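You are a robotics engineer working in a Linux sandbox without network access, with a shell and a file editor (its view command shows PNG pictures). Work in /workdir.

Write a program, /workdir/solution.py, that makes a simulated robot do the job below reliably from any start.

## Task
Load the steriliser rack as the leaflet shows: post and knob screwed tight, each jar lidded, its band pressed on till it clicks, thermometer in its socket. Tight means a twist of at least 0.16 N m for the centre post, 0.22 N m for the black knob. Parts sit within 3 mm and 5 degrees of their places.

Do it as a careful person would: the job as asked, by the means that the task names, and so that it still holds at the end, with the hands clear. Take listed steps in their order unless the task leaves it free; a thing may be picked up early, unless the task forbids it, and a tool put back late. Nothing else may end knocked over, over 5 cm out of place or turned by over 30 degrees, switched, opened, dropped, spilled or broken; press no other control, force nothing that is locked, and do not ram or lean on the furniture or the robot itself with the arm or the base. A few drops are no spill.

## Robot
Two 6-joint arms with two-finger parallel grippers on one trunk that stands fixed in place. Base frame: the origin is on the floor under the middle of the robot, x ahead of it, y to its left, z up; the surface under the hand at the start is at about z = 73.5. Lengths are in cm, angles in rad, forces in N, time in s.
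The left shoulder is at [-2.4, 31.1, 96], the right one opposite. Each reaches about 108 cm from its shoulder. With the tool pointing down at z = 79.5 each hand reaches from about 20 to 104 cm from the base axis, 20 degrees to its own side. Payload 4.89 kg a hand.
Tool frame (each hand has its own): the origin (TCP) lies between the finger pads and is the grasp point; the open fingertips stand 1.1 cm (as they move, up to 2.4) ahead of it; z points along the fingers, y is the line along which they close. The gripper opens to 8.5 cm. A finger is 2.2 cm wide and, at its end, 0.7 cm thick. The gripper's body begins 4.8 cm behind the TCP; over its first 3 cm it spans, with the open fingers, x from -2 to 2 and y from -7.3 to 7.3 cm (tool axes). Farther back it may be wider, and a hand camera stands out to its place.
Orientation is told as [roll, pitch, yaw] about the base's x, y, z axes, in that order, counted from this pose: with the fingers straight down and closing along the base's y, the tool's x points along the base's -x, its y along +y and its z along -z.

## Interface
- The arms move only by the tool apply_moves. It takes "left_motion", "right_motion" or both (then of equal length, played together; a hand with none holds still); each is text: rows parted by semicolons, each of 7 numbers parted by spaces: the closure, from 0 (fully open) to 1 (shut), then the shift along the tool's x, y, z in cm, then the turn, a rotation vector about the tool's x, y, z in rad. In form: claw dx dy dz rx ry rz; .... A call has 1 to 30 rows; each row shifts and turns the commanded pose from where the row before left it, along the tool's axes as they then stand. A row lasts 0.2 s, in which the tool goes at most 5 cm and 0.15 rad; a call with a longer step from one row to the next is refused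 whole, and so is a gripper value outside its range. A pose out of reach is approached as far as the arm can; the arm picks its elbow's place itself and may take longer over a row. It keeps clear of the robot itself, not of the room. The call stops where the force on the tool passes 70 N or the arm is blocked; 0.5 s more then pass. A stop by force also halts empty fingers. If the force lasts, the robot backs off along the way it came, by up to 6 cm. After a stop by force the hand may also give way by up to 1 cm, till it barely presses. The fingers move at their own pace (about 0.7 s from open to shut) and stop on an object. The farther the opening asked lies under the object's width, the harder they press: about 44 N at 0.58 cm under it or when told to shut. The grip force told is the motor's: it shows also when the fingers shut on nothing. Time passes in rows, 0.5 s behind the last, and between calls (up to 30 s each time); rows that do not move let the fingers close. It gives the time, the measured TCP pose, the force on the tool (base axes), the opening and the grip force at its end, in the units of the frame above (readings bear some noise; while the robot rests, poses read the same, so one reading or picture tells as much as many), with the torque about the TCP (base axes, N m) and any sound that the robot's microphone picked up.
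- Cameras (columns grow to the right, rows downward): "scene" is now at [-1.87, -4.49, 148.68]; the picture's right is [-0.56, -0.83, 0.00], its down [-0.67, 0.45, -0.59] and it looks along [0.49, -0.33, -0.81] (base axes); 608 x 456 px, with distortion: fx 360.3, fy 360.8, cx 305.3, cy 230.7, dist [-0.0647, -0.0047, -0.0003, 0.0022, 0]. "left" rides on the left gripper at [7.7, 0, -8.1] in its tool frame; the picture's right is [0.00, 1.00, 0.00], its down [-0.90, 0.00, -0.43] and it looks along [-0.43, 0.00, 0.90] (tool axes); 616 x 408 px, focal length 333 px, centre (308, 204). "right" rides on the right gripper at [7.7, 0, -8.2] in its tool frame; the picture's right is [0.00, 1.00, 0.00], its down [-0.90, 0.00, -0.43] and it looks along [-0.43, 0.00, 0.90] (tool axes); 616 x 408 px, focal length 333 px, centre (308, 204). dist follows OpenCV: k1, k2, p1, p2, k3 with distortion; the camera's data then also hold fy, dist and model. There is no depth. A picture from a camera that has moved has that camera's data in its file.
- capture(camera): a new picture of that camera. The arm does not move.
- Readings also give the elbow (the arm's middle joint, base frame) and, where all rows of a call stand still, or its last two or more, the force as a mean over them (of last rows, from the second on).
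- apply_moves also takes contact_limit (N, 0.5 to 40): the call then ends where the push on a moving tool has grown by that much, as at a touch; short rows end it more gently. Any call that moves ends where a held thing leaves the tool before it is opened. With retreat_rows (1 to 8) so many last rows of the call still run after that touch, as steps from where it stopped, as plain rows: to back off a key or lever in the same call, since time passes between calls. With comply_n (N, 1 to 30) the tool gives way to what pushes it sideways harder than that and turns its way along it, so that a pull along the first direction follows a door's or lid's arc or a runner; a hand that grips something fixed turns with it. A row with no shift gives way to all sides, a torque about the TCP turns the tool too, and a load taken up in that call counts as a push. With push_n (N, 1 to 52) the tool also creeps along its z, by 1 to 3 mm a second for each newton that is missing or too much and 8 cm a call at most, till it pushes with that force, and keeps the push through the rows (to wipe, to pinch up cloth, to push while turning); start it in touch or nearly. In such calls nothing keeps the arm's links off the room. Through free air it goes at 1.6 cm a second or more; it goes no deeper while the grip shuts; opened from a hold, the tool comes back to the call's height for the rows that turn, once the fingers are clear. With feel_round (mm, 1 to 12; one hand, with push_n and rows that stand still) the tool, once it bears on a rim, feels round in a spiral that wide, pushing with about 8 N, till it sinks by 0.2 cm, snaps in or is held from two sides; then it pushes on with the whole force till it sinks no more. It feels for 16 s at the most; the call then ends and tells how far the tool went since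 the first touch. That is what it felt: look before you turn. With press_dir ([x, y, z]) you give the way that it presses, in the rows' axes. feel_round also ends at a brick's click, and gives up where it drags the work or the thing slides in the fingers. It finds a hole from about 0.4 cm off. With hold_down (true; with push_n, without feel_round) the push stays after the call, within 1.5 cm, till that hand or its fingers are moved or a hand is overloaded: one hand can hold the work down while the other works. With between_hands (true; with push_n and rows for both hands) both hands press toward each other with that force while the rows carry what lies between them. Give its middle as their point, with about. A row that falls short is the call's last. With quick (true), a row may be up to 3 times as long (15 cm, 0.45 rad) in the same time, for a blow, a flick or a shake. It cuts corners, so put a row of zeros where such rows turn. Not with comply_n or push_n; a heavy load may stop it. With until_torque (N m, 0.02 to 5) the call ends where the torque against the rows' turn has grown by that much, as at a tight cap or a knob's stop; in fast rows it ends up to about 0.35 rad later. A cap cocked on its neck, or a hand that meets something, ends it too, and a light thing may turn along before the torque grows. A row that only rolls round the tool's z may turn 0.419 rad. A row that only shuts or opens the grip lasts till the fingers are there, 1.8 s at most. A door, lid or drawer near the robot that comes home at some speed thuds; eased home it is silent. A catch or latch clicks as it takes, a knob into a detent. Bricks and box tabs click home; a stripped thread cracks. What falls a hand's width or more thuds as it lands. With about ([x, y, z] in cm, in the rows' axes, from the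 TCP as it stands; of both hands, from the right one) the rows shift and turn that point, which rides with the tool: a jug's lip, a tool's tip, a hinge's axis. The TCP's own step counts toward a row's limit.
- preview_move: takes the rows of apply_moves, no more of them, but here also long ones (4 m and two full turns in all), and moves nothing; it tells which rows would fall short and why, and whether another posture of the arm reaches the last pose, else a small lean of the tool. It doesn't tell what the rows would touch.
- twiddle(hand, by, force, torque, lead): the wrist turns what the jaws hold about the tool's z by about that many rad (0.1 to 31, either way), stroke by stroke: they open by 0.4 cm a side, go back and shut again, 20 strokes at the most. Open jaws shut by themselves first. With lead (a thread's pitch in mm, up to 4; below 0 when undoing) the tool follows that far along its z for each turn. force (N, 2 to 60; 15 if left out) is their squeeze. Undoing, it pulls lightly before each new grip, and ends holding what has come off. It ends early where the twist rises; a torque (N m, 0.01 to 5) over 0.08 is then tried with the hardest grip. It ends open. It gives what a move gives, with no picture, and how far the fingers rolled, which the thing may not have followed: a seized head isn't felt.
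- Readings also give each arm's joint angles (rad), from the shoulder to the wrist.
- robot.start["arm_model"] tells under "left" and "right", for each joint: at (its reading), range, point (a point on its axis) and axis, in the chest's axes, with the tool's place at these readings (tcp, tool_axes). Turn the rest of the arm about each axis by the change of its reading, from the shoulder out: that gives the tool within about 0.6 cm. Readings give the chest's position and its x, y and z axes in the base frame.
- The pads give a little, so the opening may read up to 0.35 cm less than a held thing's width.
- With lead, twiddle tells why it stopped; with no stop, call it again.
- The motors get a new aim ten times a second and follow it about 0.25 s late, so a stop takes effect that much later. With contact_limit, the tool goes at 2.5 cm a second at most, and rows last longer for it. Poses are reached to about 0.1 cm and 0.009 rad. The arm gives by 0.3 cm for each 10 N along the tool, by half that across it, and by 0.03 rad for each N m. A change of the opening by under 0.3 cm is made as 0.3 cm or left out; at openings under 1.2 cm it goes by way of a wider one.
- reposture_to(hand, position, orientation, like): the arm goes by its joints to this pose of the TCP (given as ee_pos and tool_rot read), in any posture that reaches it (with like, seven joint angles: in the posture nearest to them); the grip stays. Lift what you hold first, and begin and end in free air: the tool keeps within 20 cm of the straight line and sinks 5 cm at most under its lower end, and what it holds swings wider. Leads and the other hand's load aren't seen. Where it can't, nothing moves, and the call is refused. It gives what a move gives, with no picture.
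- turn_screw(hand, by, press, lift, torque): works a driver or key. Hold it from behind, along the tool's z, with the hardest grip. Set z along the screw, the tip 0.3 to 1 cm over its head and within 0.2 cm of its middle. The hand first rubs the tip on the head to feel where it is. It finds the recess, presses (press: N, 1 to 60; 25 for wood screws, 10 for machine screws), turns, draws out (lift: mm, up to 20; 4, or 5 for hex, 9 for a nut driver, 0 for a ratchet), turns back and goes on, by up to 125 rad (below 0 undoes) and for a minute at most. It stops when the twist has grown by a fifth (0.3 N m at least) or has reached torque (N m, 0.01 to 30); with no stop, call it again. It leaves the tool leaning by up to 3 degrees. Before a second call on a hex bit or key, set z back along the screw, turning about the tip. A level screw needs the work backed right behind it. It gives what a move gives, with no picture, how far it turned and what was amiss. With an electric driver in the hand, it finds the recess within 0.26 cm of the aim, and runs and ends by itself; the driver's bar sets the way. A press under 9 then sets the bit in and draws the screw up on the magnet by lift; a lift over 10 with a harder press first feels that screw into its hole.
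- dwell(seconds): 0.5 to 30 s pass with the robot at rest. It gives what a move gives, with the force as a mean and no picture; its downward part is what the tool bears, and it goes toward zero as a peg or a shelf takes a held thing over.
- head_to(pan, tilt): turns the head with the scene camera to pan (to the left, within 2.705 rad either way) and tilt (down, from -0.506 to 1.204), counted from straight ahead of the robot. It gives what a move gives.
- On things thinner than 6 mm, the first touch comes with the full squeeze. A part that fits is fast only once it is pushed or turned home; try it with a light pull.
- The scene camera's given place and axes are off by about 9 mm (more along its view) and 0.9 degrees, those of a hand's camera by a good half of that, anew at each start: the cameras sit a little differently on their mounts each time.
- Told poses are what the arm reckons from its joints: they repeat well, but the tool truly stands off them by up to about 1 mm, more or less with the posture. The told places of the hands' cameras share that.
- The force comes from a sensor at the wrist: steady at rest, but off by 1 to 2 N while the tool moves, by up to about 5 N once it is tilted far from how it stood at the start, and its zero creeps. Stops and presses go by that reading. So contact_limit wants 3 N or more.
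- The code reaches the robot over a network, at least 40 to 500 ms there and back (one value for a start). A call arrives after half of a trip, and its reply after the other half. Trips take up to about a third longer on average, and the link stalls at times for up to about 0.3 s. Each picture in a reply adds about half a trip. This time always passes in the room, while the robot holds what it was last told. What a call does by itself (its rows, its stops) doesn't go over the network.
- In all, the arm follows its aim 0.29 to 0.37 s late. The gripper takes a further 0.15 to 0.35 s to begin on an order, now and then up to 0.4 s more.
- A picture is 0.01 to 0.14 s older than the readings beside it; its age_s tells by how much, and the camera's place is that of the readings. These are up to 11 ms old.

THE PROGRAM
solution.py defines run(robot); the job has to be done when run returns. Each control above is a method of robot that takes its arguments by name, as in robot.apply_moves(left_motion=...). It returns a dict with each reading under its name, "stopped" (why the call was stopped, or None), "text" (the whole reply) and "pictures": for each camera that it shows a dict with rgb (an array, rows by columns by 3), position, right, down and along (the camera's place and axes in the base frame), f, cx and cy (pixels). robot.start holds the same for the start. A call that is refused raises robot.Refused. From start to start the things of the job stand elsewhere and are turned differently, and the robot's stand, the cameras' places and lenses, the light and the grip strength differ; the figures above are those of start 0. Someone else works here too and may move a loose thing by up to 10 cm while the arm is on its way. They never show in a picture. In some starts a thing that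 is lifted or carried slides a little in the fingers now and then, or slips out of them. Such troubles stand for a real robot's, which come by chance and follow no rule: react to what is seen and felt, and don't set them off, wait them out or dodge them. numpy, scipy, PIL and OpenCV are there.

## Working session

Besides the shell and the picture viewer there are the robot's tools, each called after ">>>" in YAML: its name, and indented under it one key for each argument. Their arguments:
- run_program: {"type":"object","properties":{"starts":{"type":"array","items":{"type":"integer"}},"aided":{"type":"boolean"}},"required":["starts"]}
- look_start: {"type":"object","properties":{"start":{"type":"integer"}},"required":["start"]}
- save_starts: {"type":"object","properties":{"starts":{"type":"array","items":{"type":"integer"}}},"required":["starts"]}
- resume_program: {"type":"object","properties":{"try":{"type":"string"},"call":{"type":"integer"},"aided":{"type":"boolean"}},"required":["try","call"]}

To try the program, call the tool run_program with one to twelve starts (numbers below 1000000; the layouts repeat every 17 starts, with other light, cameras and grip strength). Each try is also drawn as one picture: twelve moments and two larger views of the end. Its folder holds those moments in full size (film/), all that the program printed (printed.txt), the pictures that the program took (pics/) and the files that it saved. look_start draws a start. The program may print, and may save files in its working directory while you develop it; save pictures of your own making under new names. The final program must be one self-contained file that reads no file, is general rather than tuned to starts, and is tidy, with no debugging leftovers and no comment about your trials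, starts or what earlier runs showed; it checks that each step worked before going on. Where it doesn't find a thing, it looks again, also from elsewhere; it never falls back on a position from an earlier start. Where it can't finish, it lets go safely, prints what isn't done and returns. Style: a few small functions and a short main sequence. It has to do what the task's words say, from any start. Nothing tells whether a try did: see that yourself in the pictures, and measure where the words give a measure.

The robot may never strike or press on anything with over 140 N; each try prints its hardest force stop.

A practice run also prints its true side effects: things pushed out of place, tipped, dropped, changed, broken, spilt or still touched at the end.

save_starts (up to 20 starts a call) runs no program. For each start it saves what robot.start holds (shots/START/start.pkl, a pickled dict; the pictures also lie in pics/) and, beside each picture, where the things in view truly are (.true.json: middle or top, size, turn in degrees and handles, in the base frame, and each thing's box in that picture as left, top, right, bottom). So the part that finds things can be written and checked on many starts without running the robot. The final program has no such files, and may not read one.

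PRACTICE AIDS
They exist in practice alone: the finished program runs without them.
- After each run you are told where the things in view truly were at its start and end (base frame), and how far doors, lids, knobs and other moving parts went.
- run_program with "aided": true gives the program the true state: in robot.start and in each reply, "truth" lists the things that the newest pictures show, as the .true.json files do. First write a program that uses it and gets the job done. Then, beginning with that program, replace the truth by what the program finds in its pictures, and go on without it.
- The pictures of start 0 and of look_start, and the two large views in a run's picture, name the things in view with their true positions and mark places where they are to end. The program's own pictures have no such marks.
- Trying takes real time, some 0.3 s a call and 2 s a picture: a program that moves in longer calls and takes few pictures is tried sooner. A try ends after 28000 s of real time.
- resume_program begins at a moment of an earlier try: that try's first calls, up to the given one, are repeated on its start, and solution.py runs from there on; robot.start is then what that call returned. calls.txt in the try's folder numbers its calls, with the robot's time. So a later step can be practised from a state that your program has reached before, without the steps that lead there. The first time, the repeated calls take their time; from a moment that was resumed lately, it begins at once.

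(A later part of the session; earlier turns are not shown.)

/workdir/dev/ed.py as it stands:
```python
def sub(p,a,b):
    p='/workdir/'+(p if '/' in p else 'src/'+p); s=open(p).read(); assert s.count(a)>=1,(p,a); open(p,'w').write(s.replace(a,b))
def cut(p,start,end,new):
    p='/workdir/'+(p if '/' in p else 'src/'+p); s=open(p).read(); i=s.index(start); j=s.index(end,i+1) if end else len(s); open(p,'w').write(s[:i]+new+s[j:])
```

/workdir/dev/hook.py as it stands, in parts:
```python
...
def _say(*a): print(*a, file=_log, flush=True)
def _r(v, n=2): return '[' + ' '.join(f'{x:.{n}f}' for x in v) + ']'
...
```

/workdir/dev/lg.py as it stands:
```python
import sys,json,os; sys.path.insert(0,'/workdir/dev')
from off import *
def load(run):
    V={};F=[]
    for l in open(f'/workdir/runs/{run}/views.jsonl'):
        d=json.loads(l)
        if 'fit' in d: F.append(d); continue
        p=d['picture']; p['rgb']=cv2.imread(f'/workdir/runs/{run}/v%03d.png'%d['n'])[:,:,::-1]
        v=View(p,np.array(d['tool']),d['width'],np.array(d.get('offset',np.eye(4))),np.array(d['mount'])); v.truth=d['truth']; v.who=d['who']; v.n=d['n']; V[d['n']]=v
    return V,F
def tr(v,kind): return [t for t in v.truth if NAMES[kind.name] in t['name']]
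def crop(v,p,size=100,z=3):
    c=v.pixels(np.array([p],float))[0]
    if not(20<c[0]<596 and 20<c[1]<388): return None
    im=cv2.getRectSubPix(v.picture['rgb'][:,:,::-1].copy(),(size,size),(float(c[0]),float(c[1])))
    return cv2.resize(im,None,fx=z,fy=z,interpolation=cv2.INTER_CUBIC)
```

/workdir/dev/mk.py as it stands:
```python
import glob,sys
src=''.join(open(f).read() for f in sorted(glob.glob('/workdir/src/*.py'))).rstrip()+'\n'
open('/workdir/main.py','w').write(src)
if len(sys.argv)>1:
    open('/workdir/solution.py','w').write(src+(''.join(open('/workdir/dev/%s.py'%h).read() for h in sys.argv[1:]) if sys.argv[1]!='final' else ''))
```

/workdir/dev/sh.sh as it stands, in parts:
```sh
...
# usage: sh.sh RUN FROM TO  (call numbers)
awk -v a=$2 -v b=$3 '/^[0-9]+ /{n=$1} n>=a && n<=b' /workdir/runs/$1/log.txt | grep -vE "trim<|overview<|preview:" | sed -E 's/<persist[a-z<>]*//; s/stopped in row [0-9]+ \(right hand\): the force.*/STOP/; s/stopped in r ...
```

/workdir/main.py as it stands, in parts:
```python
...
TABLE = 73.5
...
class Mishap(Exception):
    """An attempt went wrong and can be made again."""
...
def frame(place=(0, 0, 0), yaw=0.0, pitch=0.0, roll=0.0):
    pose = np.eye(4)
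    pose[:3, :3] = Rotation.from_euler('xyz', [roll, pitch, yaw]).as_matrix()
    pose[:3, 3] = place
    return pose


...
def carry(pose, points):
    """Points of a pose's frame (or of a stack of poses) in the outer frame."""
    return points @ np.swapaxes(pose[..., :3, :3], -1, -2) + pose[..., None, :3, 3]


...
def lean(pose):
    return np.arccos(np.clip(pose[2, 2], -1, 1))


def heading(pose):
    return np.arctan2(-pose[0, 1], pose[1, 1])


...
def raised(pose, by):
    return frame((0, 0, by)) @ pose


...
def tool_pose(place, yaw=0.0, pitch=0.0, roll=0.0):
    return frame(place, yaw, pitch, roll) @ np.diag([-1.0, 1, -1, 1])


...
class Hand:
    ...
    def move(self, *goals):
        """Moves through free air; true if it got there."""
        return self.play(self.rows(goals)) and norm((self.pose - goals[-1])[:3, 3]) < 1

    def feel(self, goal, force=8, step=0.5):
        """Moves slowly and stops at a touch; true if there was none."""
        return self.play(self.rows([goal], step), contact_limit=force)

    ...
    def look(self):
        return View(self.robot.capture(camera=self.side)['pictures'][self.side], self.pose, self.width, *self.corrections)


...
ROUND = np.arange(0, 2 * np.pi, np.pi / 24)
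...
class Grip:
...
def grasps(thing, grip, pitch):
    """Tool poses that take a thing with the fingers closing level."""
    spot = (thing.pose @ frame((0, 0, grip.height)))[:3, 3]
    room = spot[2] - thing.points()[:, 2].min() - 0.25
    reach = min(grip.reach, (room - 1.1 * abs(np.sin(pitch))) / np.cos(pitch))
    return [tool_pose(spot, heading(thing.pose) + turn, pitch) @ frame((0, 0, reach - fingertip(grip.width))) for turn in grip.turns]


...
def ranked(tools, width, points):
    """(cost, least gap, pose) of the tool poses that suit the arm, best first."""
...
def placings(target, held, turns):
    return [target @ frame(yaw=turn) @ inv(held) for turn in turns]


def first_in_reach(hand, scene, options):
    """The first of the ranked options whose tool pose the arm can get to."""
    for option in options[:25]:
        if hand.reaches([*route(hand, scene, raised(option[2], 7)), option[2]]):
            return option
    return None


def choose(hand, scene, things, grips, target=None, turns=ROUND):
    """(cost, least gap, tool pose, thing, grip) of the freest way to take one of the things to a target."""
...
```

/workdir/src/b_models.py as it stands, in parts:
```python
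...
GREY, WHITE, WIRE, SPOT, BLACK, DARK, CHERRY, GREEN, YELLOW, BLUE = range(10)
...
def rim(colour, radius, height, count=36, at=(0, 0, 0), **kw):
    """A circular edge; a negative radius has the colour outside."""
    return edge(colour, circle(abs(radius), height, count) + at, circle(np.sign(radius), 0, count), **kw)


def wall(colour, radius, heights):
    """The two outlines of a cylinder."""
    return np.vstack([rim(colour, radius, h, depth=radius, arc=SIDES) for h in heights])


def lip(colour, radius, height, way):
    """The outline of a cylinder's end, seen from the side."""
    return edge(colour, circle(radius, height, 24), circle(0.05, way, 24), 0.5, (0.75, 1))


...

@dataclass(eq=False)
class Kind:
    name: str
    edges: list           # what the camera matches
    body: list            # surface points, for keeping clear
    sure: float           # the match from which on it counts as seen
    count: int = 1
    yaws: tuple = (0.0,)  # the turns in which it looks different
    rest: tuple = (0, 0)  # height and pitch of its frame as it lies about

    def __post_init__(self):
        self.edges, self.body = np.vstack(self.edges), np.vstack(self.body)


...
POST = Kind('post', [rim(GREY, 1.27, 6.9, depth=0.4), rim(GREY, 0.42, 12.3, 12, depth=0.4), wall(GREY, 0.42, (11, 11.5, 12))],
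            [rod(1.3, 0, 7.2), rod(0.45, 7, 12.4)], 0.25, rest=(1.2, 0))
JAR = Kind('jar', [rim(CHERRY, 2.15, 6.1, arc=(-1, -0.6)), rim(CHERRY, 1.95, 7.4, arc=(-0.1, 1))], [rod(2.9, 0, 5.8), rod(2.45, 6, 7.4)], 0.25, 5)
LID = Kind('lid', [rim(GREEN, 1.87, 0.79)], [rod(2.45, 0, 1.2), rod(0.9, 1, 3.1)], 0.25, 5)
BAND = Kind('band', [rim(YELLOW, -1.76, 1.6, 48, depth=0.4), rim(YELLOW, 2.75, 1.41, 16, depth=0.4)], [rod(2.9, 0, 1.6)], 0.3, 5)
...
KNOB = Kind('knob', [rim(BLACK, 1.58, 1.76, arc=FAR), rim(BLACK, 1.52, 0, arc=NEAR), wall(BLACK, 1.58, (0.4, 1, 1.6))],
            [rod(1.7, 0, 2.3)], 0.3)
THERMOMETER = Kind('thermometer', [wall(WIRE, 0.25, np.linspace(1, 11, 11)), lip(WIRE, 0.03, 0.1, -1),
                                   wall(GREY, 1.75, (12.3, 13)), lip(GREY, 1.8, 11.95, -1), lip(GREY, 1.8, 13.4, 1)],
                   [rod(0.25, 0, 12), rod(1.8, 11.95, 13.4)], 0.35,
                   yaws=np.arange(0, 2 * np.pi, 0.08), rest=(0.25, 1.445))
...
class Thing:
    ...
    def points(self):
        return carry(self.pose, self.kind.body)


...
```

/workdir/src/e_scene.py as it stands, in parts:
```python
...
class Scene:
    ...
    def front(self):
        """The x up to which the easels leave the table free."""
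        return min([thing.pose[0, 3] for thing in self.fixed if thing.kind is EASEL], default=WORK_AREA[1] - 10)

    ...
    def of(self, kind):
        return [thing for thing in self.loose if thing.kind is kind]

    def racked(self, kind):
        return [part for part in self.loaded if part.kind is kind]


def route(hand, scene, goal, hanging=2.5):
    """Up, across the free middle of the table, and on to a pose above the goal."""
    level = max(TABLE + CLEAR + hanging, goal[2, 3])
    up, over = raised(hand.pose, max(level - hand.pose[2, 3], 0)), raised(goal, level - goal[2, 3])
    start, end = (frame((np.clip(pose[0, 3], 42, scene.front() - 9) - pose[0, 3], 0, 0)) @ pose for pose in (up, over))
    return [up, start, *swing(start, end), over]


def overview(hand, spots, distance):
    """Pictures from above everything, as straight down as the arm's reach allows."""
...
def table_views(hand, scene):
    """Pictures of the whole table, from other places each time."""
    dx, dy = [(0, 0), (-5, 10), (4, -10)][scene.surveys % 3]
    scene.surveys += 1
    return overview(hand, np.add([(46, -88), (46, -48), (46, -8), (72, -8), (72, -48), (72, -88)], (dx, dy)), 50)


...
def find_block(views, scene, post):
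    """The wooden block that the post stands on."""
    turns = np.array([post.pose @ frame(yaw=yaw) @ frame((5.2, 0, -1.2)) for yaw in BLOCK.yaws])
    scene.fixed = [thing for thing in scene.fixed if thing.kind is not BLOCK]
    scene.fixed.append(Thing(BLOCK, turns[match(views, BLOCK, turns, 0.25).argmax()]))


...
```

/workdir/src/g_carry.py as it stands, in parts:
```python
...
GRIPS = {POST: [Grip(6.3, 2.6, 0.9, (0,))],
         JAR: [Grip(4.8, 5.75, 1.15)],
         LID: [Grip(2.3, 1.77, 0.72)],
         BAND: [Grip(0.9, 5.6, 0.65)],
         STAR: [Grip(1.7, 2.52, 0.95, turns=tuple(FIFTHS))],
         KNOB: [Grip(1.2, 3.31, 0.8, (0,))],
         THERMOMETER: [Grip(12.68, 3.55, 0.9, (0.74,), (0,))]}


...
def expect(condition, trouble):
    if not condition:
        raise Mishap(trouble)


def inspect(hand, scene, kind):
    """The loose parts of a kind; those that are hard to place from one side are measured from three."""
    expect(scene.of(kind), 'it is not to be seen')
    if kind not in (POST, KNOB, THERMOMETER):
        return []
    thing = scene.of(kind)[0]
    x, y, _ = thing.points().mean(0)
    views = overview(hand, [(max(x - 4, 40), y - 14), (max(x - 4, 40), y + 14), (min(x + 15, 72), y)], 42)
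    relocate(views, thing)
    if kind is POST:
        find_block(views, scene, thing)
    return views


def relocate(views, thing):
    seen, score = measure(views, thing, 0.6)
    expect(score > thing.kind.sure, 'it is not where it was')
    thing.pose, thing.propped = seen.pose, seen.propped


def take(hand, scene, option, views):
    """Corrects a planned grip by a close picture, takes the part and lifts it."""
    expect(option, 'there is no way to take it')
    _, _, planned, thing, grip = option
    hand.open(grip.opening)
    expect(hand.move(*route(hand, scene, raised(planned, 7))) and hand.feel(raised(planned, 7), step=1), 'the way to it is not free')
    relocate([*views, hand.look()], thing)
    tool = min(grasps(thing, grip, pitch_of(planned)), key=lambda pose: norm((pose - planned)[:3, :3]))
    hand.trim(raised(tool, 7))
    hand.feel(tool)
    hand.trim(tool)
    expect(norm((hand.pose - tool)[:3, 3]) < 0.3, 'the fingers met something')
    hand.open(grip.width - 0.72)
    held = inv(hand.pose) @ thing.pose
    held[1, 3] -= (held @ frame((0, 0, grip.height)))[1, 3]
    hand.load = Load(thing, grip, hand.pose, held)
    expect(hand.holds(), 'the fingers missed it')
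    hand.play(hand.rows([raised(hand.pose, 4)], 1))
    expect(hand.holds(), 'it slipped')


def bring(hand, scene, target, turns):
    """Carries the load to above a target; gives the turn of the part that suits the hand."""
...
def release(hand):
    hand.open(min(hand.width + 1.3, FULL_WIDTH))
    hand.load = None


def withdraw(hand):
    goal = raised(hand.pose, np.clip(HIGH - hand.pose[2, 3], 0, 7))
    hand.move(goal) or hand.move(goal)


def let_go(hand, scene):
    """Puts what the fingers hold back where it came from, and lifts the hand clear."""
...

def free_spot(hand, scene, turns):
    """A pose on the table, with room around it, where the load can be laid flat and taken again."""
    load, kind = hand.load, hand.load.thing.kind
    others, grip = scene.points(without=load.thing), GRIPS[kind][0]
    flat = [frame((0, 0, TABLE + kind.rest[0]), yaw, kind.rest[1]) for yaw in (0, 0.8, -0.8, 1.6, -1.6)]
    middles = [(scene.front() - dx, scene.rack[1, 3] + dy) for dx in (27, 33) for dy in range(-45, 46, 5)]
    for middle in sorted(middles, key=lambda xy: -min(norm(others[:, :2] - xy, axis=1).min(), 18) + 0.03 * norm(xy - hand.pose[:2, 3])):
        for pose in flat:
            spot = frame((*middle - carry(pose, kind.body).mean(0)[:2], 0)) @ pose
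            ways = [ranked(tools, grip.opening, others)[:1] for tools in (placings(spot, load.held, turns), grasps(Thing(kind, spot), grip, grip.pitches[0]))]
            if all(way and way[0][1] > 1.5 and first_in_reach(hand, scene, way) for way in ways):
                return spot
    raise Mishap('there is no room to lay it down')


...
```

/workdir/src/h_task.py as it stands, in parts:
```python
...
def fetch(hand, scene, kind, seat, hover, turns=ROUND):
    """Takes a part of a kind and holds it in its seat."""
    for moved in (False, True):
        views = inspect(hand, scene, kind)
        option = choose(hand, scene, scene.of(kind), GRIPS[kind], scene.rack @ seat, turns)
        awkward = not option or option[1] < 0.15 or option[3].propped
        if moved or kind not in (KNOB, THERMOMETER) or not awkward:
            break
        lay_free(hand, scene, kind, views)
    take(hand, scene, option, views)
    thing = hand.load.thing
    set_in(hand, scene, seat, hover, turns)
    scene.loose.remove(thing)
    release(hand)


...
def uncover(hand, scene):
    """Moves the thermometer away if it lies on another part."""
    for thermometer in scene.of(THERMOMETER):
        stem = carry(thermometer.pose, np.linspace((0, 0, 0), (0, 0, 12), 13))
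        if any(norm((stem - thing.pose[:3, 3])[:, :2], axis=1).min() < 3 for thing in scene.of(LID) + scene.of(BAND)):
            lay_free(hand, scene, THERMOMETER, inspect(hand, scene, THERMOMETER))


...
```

```bash
cd /workdir; cat > tmp/e.py <<'E'
import sys; sys.path.insert(0,'dev')
from ed import *
sub('b_models.py',"""as it lies about

""","""as it lies about
    upright: 'Kind' = None  # what it is, if this is its tipped form

""")
sub('b_models.py',"\n\n@dataclass(eq=False)\nclass Thing:",'''

def tipped(kind, edges, sure, rest, yaws=np.arange(0, 2 * np.pi, 0.2)):
    return Kind(kind.name, edges, [kind.body], sure, kind.count, yaws, rest, kind)


JAR_DOWN = tipped(JAR, [wall(CHERRY, 2.55, (1, 2, 3, 4, 5)), lip(CHERRY, 2.5, 0.4, -1), wall(CHERRY, 1.95, (6.3, 6.5)), lip(CHERRY, 1.9, 6.7, 1)],
                  0.3, (2.85, np.pi / 2))
LID_DOWN = tipped(LID, [rim(GREEN, 1.87, 0)], 0.3, (2.65, 2.25))
BAND_OVER = tipped(BAND, [rim(YELLOW, -1.76, 1.45, 48, depth=0.4), rim(YELLOW, 2.8, 0, 16, depth=0.2)], 0.3, (1.6, np.pi), (0.0,))
POST_DOWN = tipped(POST, [wall(GREY, 1.27, (1, 2, 3, 4, 5, 6)), wall(WIRE, 0.42, (8, 9, 10, 11, 12))], 0.3, (1.27, np.pi / 2))
KNOB_DOWN = tipped(KNOB, [KNOB.edges], 0.3, (1.62, np.pi / 2))


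@dataclass(eq=False)
class Thing:''')
sub('g_carry.py',"(0.74,), (0,))]}\n","""(0.74,), (0,))],
         POST_DOWN: [Grip(5.5, 2.6, 0.9, (0.95,), (0,))],
         JAR_DOWN: [Grip(4.2, 5.75, 1.15, (0.95,), (0,))],
         LID_DOWN: [Grip(1.0, 4.85, 0.9, (0.95,), (0,))],
         BAND_OVER: [Grip(0.8, 5.6, 0.9, (0.95,), (0,))],
         KNOB_DOWN: [Grip(1.1, 3.31, 0.9, (0.95,), (0,))]}
""")
sub('g_carry.py',"    relocate([*views, hand.look()], thing)\n","    if views is not None:\n        relocate([*views, hand.look()], thing)\n")
cut('g_carry.py',"def inspect(","def relocate(",'''def inspect(hand, thing):
    """Measures a thing from three sides; gives the pictures."""
    x, y, _ = thing.points().mean(0)
    views = overview(hand, [(max(x - 4, 40), y - 14), (max(x - 4, 40), y + 14), (min(x + 15, 72), y)], 42)
    relocate(views, thing)
    return views


''')
cut('g_carry.py',"def free_spot(",None,'''def free_spot(hand, scene, pitch, turns):
    """A pose on the table, with room around it, where the load can be laid at a pitch and taken again."""
    load, kind = hand.load, hand.load.thing.kind
    others, grip = scene.points(without=load.thing), GRIPS[kind][0]
    middles = np.array([(scene.front() - dx, scene.rack[1, 3] + dy) for dx in (22, 27, 33, 39) for dy in range(-60, 61, 5)])
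    room = np.array([norm(others[:, :2] - middle, axis=1).min() for middle in middles])
    for index in np.argsort(0.03 * norm(middles - hand.pose[:2, 3], axis=1) - np.minimum(room, 18)):
        for yaw in (0, 0.8, -0.8, 1.6, -1.6):
            body = carry(frame(yaw=yaw, pitch=pitch), kind.body)
            spot = frame((*middles[index] - body.mean(0)[:2], TABLE - body[:, 2].min()), yaw, pitch)
            ways = [ranked(tools, grip.opening, others)[:1] for tools in (placings(spot, load.held, turns), grasps(Thing(kind, spot), grip, grip.pitches[0]))]
            if room[index] > np.ptp(body, axis=0).max() / 2 + 1.5 and all(way and way[0][1] > 1.5 and first_in_reach(hand, scene, way) for way in ways):
                return spot
    raise Mishap('there is no room to lay it down')


def lay_free(hand, scene, pitch):
    """Lays the load on a free spot of the table, at a pitch."""
    thing = hand.load.thing
    turns = (0,) if np.sin(pitch) > 0.1 else ROUND
    spot = free_spot(hand, scene, pitch, turns)
    tool = spot @ bring(hand, scene, spot, turns) @ inv(hand.load.held)
    hand.feel(raised(tool, 1.5), 5, 1)
    hand.feel(raised(tool, -0.3), 4, 0.2)
    thing.pose = spot
    release(hand)
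    withdraw(hand)


def move_free(hand, scene, thing, views):
    """Moves a part that lies awkwardly to a free spot."""
    kind, grip = thing.kind, GRIPS[thing.kind][0]
    turns = (0, np.pi) if thing.propped or np.sin(kind.rest[1]) > 0.1 else tuple(ROUND)
    grips = [Grip(grip.height, grip.width, reach, turns=turns) for reach in (0.7, 0.3)]
    if kind is THERMOMETER:
        grips += [Grip(height, 0.5, 0.6, turns=turns) for height in (9.3, 7)]
    take(hand, scene, choose(hand, scene, [thing], grips), views)
    lay_free(hand, scene, kind.rest[1])


def stand_up(hand, scene, thing):
    """Brings a tipped part upright, a quarter turn at a time."""
    move_free(hand, scene, thing, inspect(hand, thing))
    while thing.kind.upright:
        take(hand, scene, choose(hand, scene, [thing], GRIPS[thing.kind]), None)
        pitch = max(lean(thing.pose) - np.pi / 2, 0)
        if pitch < 1:
            thing.kind = thing.kind.upright
        lay_free(hand, scene, pitch)
    thing.pose = frame((*thing.points().mean(0)[:2], TABLE))


''')
cut('h_task.py',"    for moved in (False, True):","    thing = hand.load.thing",'''    for thing in scene.tipped(kind):
        stand_up(hand, scene, thing)
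    expect(scene.of(kind), 'it is not to be seen')
    for moved in (False, True):
        views = inspect(hand, scene.of(kind)[0]) if kind in (POST, KNOB, THERMOMETER) else []
        if kind is POST:
            find_block(views, scene, scene.of(kind)[0])
        option = choose(hand, scene, scene.of(kind), GRIPS[kind], scene.rack @ seat, turns)
        awkward = not option or option[1] < 0.15 or option[3].propped
        if moved or kind not in (KNOB, THERMOMETER) or not awkward:
            break
        move_free(hand, scene, scene.of(kind)[0], views)
    take(hand, scene, option, views)
''')
sub('h_task.py',"lay_free(hand, scene, THERMOMETER, inspect(hand, scene, THERMOMETER))","move_free(hand, scene, thermometer, inspect(hand, thermometer))")
sub('e_scene.py',"    def racked(self, kind):","""    def tipped(self, kind):
        return [thing for thing in self.loose if thing.kind.upright is kind]

    def racked(self, kind):""")
E
python tmp/e.py; cat > dev/exp.py <<'E'

def _tip(hand, scene, kind, down, pitches, thing=None):
    g = GRIPS[down][0]
    things = [thing] if thing else scene.of(kind)
    for i, pitch in enumerate(pitches):
        grips = [Grip(g.height, g.width, g.reach, (-0.62,), tuple(ROUND) if i == 0 else (0,))]
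        option = choose(hand, scene, things, grips)
        thing = option[3]; things = [thing]
        take(hand, scene, option, [] if i == 0 else None)
        if i == 0:
            # name the part's heading after the tool's
            fix = frame(yaw=heading(hand.load.origin) - heading(thing.pose))
            hand.load.held = hand.load.held @ fix
        thing.kind = down
        lay_free(hand, scene, pitch)
    x, y, _ = thing.points().mean(0)
    _say('   TIPPED', kind.name, _r(thing.pose[:3, 3]), heading(thing.pose), lean(thing.pose))
    overview(hand, [(max(x - 4, 40), y - 14), (max(x - 4, 40), y + 14), (min(x + 15, 72), y)], 42)
    for yaw in (0, 1.5):
        hand.move(*route(hand, scene, tool_pose((x, y, TABLE + 11), yaw))); hand.feel(tool_pose((x, y, TABLE + 11), yaw), step=1); hand.look()
    withdraw(hand)
    return thing

def steps(scene):
    def job(hand, scene):
        made = []
        views = inspect(hand, scene.of(POST)[0]); find_block(views, scene, scene.of(POST)[0])
        for kind, down, pitches in [(JAR, JAR_DOWN, [np.pi / 2]), (LID, LID_DOWN, [1.85]), (BAND, BAND_OVER, [np.pi / 2, np.pi]), (POST, POST_DOWN, [np.pi / 2]), (KNOB, KNOB_DOWN, [np.pi / 2])]:
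            try: made.append(_tip(hand, scene, kind, down, pitches))
            except Mishap as m: print(kind.name, m); let_go(hand, scene)
        table_views(hand, scene); table_views(hand, scene)
        for thing in made:
            if thing.kind is LID_DOWN: continue
            try:
                _say('== stand', thing.kind.name)
                while thing.kind.upright:
                    take(hand, scene, choose(hand, scene, [thing], GRIPS[thing.kind]), None)
                    pitch = max(lean(thing.pose) - np.pi / 2, 0)
                    if pitch < 1: thing.kind = thing.kind.upright
                    lay_free(hand, scene, pitch); hand.look()
            except Mishap as m: print('stand', thing.kind.name, m); let_go(hand, scene)
    yield 'x', job
E
python dev/mk.py hook exp; python -c "import solution"; rm -f log.txt views.jsonl
```

```text
(no output)
```

>>> run_program:
  starts: [18,25,31,41]
  aided: true

```text
start 18: the program crashed; ended at 229 s after 146 calls; force stops 0; side effects: none; picture: runs/019_start18/film.png
truly, at the start (base frame, cm): steriliser rack middle [67.9, -44.9, 76.3], turned 178.0 degrees; jar of cherries middle [52.0, -29.5, 77.2], turned -171.0 degrees; jar of cherries middle [40.6, -23.6, 77.2], turned 53.0 degrees; jar of cherries middle [52.6, -13.1, 77.2], turned -36.0 degrees; jar of cherries middle [42.7, -9.0, 77.2], turned -50.0 degrees; jar of cherries middle [65.2, -29.0, 77.2], turned -98.0 degrees; glass lid middle [72.4, -93.2, 75.0], turned -95.0 degrees; glass lid middle [64.1, -80.0, 75.0], turned -39.0 degrees; glass lid middle [43.0, -93.0, 75.0], turned 127.0 degrees; glass lid middle [43.0, -77.0, 75.0], turned 24.0 degrees; glass lid middle [52.9, -82.4, 75.0], turned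 2.0 degrees; blue hold-down star middle [70.0, -12.1, 74.8], turned -54.0 degrees; dial thermometer middle [56.5, -74.1, 74.6], turned 57.0 degrees; centre post middle [74.3, -70.2, 80.9], turned -87.0 degrees; brass band middle [37.0, -56.1, 74.3], turned -165.0 degrees; brass band middle [62.3, -61.2, 74.3], turned 96.0 degrees
truly, at the end (base frame, cm): steriliser rack middle [67.9, -44.9, 76.3], turned 178.0 degrees; jar of cherries middle [52.0, -29.5, 77.2], turned -171.0 degrees; jar of cherries middle [40.6, -23.6, 77.2], turned 53.0 degrees; jar of cherries middle [52.6, -13.1, 77.2], turned -36.0 degrees; jar of cherries middle [42.3, -2.1, 76.4], turned -90.0 degrees; jar of cherries middle [65.2, -29.0, 77.2], turned -98.0 degrees; glass lid middle [64.1, -80.0, 75.0], turned -39.0 degrees; glass lid middle [43.9, -105.4, 75.1], turned -29.0 degrees; blue hold-down star middle [70.0, -12.1, 74.8], turned -54.0 degrees; dial thermometer middle [56.5, -74.1, 74.6], turned 57.0 degrees; centre post middle [74.3, -70.2, 80.9], turned -87.0 degrees; brass band middle [62.3, -61.2, 74.3], turned 96.0 degrees; brass band middle [49.0, -39.1, 74.3], turned 177.0 degrees; brass band middle [60.0, -104.8, 76.3], turned 2.0 degrees; brass band middle [53.7, 7.5, 74.3], turned 65.0 degrees; black knob middle [70.7, -58.9, 74.6], turned 176.0 degrees
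Traceback (most recent call last):
  File "solution.py", line 1113, in run
    try: _run(_Robot(robot))
         ~~~~^^^^^^^^^^^^^^^
  File "solution.py", line 1040, in run
    persist(hand, scene, *step)
    ~~~~~~~^^^^^^^^^^^^^^^^^^^^
  File "solution.py", line 1106, in persist
    return _persist(hand, scene, name, step, *arguments)
  File "solution.py", line 1026, in persist
    return step(hand, scene, *arguments)
  File "solution.py", line 1145, in job
    try: made.append(_tip(hand, scene, kind, down, pitches))
                     ~~~~^^^^^^^^^^^^^^^^^^^^^^^^^^^^^^^^^^
  File "solution.py", line 1124, in _tip
    thing = option[3]; things = [thing]
            ~~~~~~^^^
TypeError: 'NoneType' object is not subscriptable

start 25: the program ran to its end; ended at 618 s after 333 calls; force stops 0; side effects: jar rack jar1 broken; picture: runs/019_start25/film.png
truly, at the start (base frame, cm): steriliser rack middle [53.6, -41.0, 76.3], turned -90.0 degrees; jar of cherries middle [36.6, -21.8, 77.2], turned -106.0 degrees; jar of cherries middle [45.8, -4.0, 77.2], turned -145.0 degrees; jar of cherries middle [51.7, -24.0, 77.2], turned -143.0 degrees; jar of cherries middle [45.9, 6.6, 77.2], turned -31.0 degrees; jar of cherries middle [63.5, -21.9, 77.2], turned 31.0 degrees; glass lid middle [33.9, -36.7, 75.0], turned -8.0 degrees; glass lid middle [28.2, -58.5, 75.0], turned -160.0 degrees; glass lid middle [42.4, -96.0, 75.0], turned -152.0 degrees; glass lid middle [66.2, -56.1, 75.0], turned -87.0 degrees; glass lid middle [47.7, -74.1, 75.0], turned 163.0 degrees; blue hold-down star middle [60.7, -5.6, 74.8], turned -93.0 degrees; dial thermometer middle [63.8, -79.6, 74.6], turned 1.0 degrees; centre post middle [65.3, -65.3, 80.9],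 turned -118.0 degrees; brass band middle [48.8, -58.1, 74.3], turned -94.0 degrees; brass band middle [65.2, -94.4, 74.3], turned 91.0 degrees
truly, at the end (base frame, cm): steriliser rack middle [53.6, -41.0, 76.3], turned -90.0 degrees; jar of cherries middle [36.6, -21.8, 77.2], turned -106.0 degrees; jar of cherries middle [-975.1, 270.9, -5999.9], turned -178.0 degrees; jar of cherries middle [51.7, -24.0, 77.2], turned -143.0 degrees; jar of cherries middle [45.9, 6.6, 77.2], turned -31.0 degrees; jar of cherries middle [63.5, -21.9, 77.2], turned 31.0 degrees; glass lid middle [33.9, -36.7, 75.0], turned -8.0 degrees; glass lid middle [45.9, -96.3, 75.1], turned -94.0 degrees; glass lid middle [66.2, -56.1, 75.0], turned -87.0 degrees; blue hold-down star middle [60.7, -5.6, 74.8], turned -93.0 degrees; dial thermometer middle [63.8, -79.6, 74.6], turned 1.0 degrees; centre post middle [65.3, -65.3, 80.9], turned -118.0 degrees; brass band middle [48.8, -58.1, 74.3], turned -94.0 degrees; brass band middle [32.6, -6.0, 74.3], turned -161.0 degrees; brass band middle [62.8, 9.4, 74.3], turned 135.0 degrees; black knob middle [32.5, -91.0, 74.6], turned -144.0 degrees
post it is not where it was
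The rack is loaded.
calls 333 real 605 s

start 31: the program ran to its end; ended at 664 s after 347 calls; force stops 0; side effects: jar rack jar3 broken; jar rack lid1 broken; picture: runs/019_start31/film.png
truly, at the start (base frame, cm): steriliser rack middle [53.6, -46.0, 76.3], turned -90.0 degrees; jar of cherries middle [35.3, -51.1, 77.2], turned -116.0 degrees; jar of cherries middle [34.0, -12.1, 77.2], turned -113.0 degrees; jar of cherries middle [34.8, -40.3, 77.2], turned 72.0 degrees; jar of cherries middle [49.0, 6.6, 77.2], turned 78.0 degrees; jar of cherries middle [56.3, -28.5, 77.2], turned 15.0 degrees; glass lid middle [36.3, -62.3, 75.0], turned -72.0 degrees; glass lid middle [41.3, -70.4, 75.0], turned -111.0 degrees; glass lid middle [44.5, -83.6, 75.0], turned 104.0 degrees; glass lid middle [63.7, -91.5, 75.0], turned -94.0 degrees; glass lid middle [54.4, -94.5, 75.0], turned -65.0 degrees; blue hold-down star middle [55.0, -10.3, 74.8], turned -176.0 degrees; dial thermometer middle [58.6, -63.7, 74.6], turned 168.0 degrees; centre post middle [63.4, -69.6, 80.9], turned -87.0 degrees; brass band middle [49.9, -62.0, 74.3], turned -138.0 degrees; brass band middle [53.7, -71.6, 74.3], turned -82.0 degrees
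truly, at the end (base frame, cm): 
stand jar the fingers missed it
stand band the fingers missed it
The rack is loaded.
calls 347 real 639 s

start 41: the program ran to its end; ended at 553 s after 373 calls; force stops 0; side effects: jar rack post on the floor; jar rack knob on the floor; jar rack jar1 broken; jar rack lid4 broken; picture: runs/019_start41/film.png
truly, at the start (base frame, cm): steriliser rack middle [53.8, -40.8, 76.3], turned -89.0 degrees; jar of cherries middle [51.5, -24.5, 77.2], turned 123.0 degrees; jar of cherries middle [34.1, -5.4, 77.2], turned -125.0 degrees; jar of cherries middle [44.4, -3.0, 77.2], turned -76.0 degrees; jar of cherries middle [28.9, 5.4, 77.2], turned -61.0 degrees; jar of cherries middle [36.2, -22.1, 77.2], turned -110.0 degrees; glass lid middle [34.3, -42.6, 75.0], turned 13.0 degrees; glass lid middle [28.6, -66.4, 75.0], turned 94.0 degrees; glass lid middle [46.2, -82.7, 75.0], turned 65.0 degrees; glass lid middle [39.7, -64.6, 75.0], turned 35.0 degrees; glass lid middle [47.3, -93.5, 75.0], turned -124.0 degrees; blue hold-down star middle [60.0, -7.1, 74.8], turned -54.0 degrees; dial thermometer middle [36.0, -59.7, 74.6], turned -7.0 degrees; centre post middle [56.9, -68.3, 80.9], turned -103.0 degrees; brass band middle [28.7, -77.1, 74.3], turned -101.0 degrees; brass band middle [47.9, -59.5, 74.3], turned 8.0 degrees
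truly, at the end (base frame, cm): steriliser rack middle [53.8, -40.8, 76.3], turned -89.0 degrees; jar of cherries middle [51.5, -24.5, 77.2], turned 123.0 degrees; jar of cherries middle [-971.4, 274.7, -6000.0], turned -89.0 degrees; jar of cherries middle [44.4, -3.0, 77.2], turned -76.0 degrees; jar of cherries middle [28.9, 5.4, 77.2], turned -61.0 degrees; jar of cherries middle [36.2, -22.1, 77.2], turned -110.0 degrees; glass lid middle [34.3, -42.6, 75.0], turned 13.0 degrees; glass lid middle [28.6, -66.4, 75.0], turned 94.0 degrees; glass lid middle [46.2, -82.7, 75.0], turned 65.0 degrees; glass lid middle [39.7, -64.6, 75.0], turned 35.0 degrees; blue hold-down star middle [60.0, -7.1, 74.8], turned -54.0 degrees; dial thermometer middle [36.0, -59.7, 74.6], turned -7.0 degrees; brass band middle [28.7, -77.1, 74.3], turned -101.0 degrees; brass band middle [47.9, -59.5, 74.3], turned 8.0 degrees; brass band middle [61.6, -91.7, 74.3], turned -57.0 degrees; brass band middle [31.3, -86.0, 74.3], turned -9.0 degrees
stand jar the fingers missed it
stand band there is no way to take it
stand post the fingers missed it
stand knob the fingers missed it
The rack is loaded.
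calls 373 real 546 s
```

```bash
cd /workdir
for s in 25 41; do echo "=== $s"; grep -vE "trim<|overview<|preview:|parts|first_survey|find_rack" runs/019_start$s/log.txt | sed -E 's/<_tip[a-z<>_]*//; s/stopped in row [0-9]+ \(right hand\): the force.*/STOP/; s/\{.contact_limit.: ([0-9.]+)\}/cl\1/' | sed -n '4,20p' | cut -c1-170; done; python - <<'E'
import sys; sys.path.insert(0,'/workdir/dev')
from lg import *
for s in (18,25,31,41):
    V,F=load('019_start%d'%s); last={}
    print('==',s)
    for n in sorted(V):
        for t in V[n].truth:
            if t['tilt']>20 and 'leaf' not in t['name'] and 'thermo' not in t['name']:
                key=t['name']; val=(t['centre'],t['tilt'])
                if last.get(key)!=val: print(' ',n,key[:9],*val,end=';')
                last[key]=val
    print()
E
```

```text
=== 25
   choose ('jar', 'cost 0.35 gap 3.43', '[45.50 -4.32 78.36]', 'yaw 0.52', 'sin pitch -0.58', 4.2, 1.15)
45 open<take  [75.26 -65.45 104.72] [0.00 0.44 0.00] F [-0 -0 1] w 7.04 0 t84/122
46 move<take  [45.41 -4.37 91.85] [-0.00 -0.62 0.53] F [-0 1 -1] w 7.04 0 t89/125
47 feel<take cl8 [45.43 -4.37 85.42] [-0.00 -0.62 0.52] F [-1 2 -0] w 7.04 0 t92/128
   fit jar measure<relocate<take v48 [45.95 -3.94 73.50] lean 0.0 moved [0.04 0.14 0.00] score 0.42 err [0.15 0.06 0.00] tilt 0
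51 feel<take cl8 [45.52 -4.23 78.45] [-0.00 -0.62 0.53] F [-1 1 0] w 7.0 0 t99/134
54 open<take  [45.55 -4.14 78.38] [-0.00 -0.62 0.53] F [-0 1 1] w 5.76 45 t103/138
55 take  [45.58 -4.13 82.33] [-0.00 -0.62 0.53] F [-1 1 -3] w 5.76 45 t105/140
59 move<bring<lay_free  [33.49 18.92 92.86] [-0.01 0.95 -0.00] F [1 -1 -2] w 5.76 44 t110/146
60 feel<lay_free cl5 [33.42 18.97 78.28] [0.01 0.95 0.01] F [1 -2 -0] w 5.76 44 t117/153
61 feel<lay_free cl4 [33.47 18.93 76.68] [-0.00 0.95 -0.00] F [0 -1 2] w 5.76 45 t120/157 STOP
62 open<release<lay_free  [33.47 18.93 76.68] [-0.00 0.95 -0.00] F [0 -1 2] w 7.08 0 t122/159
63 move<withdraw<lay_free  [33.47 18.89 83.66] [-0.00 0.95 -0.00] F [0 -2 1] w 7.08 0 t123/160
   TIPPED jar [28.57 18.93 76.40] -0.0 1.5707963267948963
74 move  [32.50 18.80 92.05] [-0.01 -0.00 -0.00] F [0 -0 0] w 7.08 0 t134/170
75 feel cl8 [32.48 18.94 84.48] [-0.01 0.00 -0.00] F [-1 0 1] w 7.08 0 t138/173
77 move  [32.44 18.85 92.01] [0.00 -0.01 1.50] F [-0 -0 0] w 7.08 0 t143/177
=== 41
   choose ('jar', 'cost 0.35 gap 3.29', '[33.78 -5.61 78.36]', 'yaw 0.65', 'sin pitch -0.58', 4.2, 1.15)
45 open<take  [75.16 -68.11 104.77] [0.01 0.44 0.00] F [0 -1 1] w 7.06 0 t81/123
46 move<take  [33.70 -5.75 92.10] [0.00 -0.62 0.65] F [-1 0 -1] w 7.06 0 t86/126
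47 feel<take cl8 [33.83 -5.60 85.32] [0.00 -0.62 0.65] F [-1 0 -1] w 7.06 0 t89/129
   fit jar measure<relocate<take v48 [34.15 -5.36 73.50] lean 0.0 moved [-0.00 -0.03 0.00] score 0.38 err [0.05 0.04 0.00] tilt 0
52 feel<take cl8 [33.79 -5.66 78.46] [0.00 -0.62 0.65] F [-1 0 -1] w 6.98 0 t96/135
56 open<take  [33.76 -5.70 78.33] [0.00 -0.62 0.66] F [-1 1 -1] w 5.77 41 t101/139
57 take  [33.75 -5.71 82.36] [0.00 -0.62 0.66] F [-1 0 -4] w 5.73 39 t102/142
61 move<bring<lay_free  [32.94 19.20 92.89] [0.01 0.95 0.00] F [0 -0 -1] w 5.73 39 t107/148
62 feel<lay_free cl5 [32.87 19.16 78.48] [-0.01 0.95 -0.01] F [0 -1 -1] w 5.73 39 t114/156
63 feel<lay_free cl4 [32.86 19.26 76.92] [0.01 0.95 0.00] F [-1 -0 2] w 5.73 39 t117/159 STOP
64 open<release<lay_free  [32.87 19.27 76.93] [0.01 0.95 0.00] F [0 0 1] w 7.1 1 t118/161
65 move<withdraw<lay_free  [32.87 19.23 83.96] [-0.00 0.94 -0.01] F [-0 -0 0] w 7.1 0 t119/162 heard: crash
   TIPPED jar [28.07 19.22 76.40] -0.0 1.5707963267948963
76 move  [32.02 19.23 92.02] [0.01 0.00 0.00] F [0 -0 0] w 7.1 0 t129/173
77 feel cl8 [32.02 19.25 84.47] [-0.00 -0.00 0.01] F [-0 -0 0] w 7.1 0 t133/175
79 move  [31.99 19.19 92.00] [-0.00 0.00 1.50] F [0 -0 0] w 7.1 0 t138/179
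== 18
  64 jar of ch [42.3, -2.1, 76.4] 90;  103 glass lid [43.9, -105.4, 75.1] 135;
== 25
  66 jar of ch [32.4, 18.7, 76.4] 90;  99 glass lid [45.9, -96.3, 75.1] 136;  156 brass ban [32.5, -6.0, 74.3] 180;  273 jar of ch [-975.1, 270.9, -5999.9] 89;  293 brass ban [32.4, -6.4, 76.2] 90;
== 31
  66 jar of ch [-971.5, 469.6, -6000.0] 90;  107 glass lid [-974.2, 770.7, -5999.8] 82;  190 centre po [38.6, -25.6, 74.8] 90;
== 41
  68 jar of ch [-971.4, 274.7, -6000.0] 90;  106 glass lid [-974.3, 1075.5, -6000.7] 118;  188 brass ban [49.0, 9.2, 74.3] 180;  233 centre po [0.5, -176.6, 1.3] 90;
```

```bash
cd /workdir && ls && wc -l src/* dev/*
```

```text
data
dev
main.py
pics
runs
shots
solution.py
src
start0
tmp
   70 src/a_head.py
  139 src/b_models.py
  165 src/c_vision.py
  121 src/d_hand.py
  142 src/e_scene.py
   78 src/f_plan.py
  212 src/g_carry.py
  117 src/h_task.py
    4 dev/ed.py
   42 dev/exp.py
   42 dev/geo.py
   72 dev/hook.py
   16 dev/lg.py
   40 dev/lib0.py
   58 dev/lib1.py
    5 dev/mk.py
    8 dev/mont.py
   29 dev/off.py
   10 dev/recal.py
    3 dev/sh.sh
   14 dev/t_cal.py
   27 dev/t_dim.py
   19 dev/t_fit.py
   19 dev/t_parts.py
   22 dev/t_replay.py
   15 dev/t_scan.py
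   18 dev/t_slide.py
   16 dev/t_tcp.py
 1523 total
```

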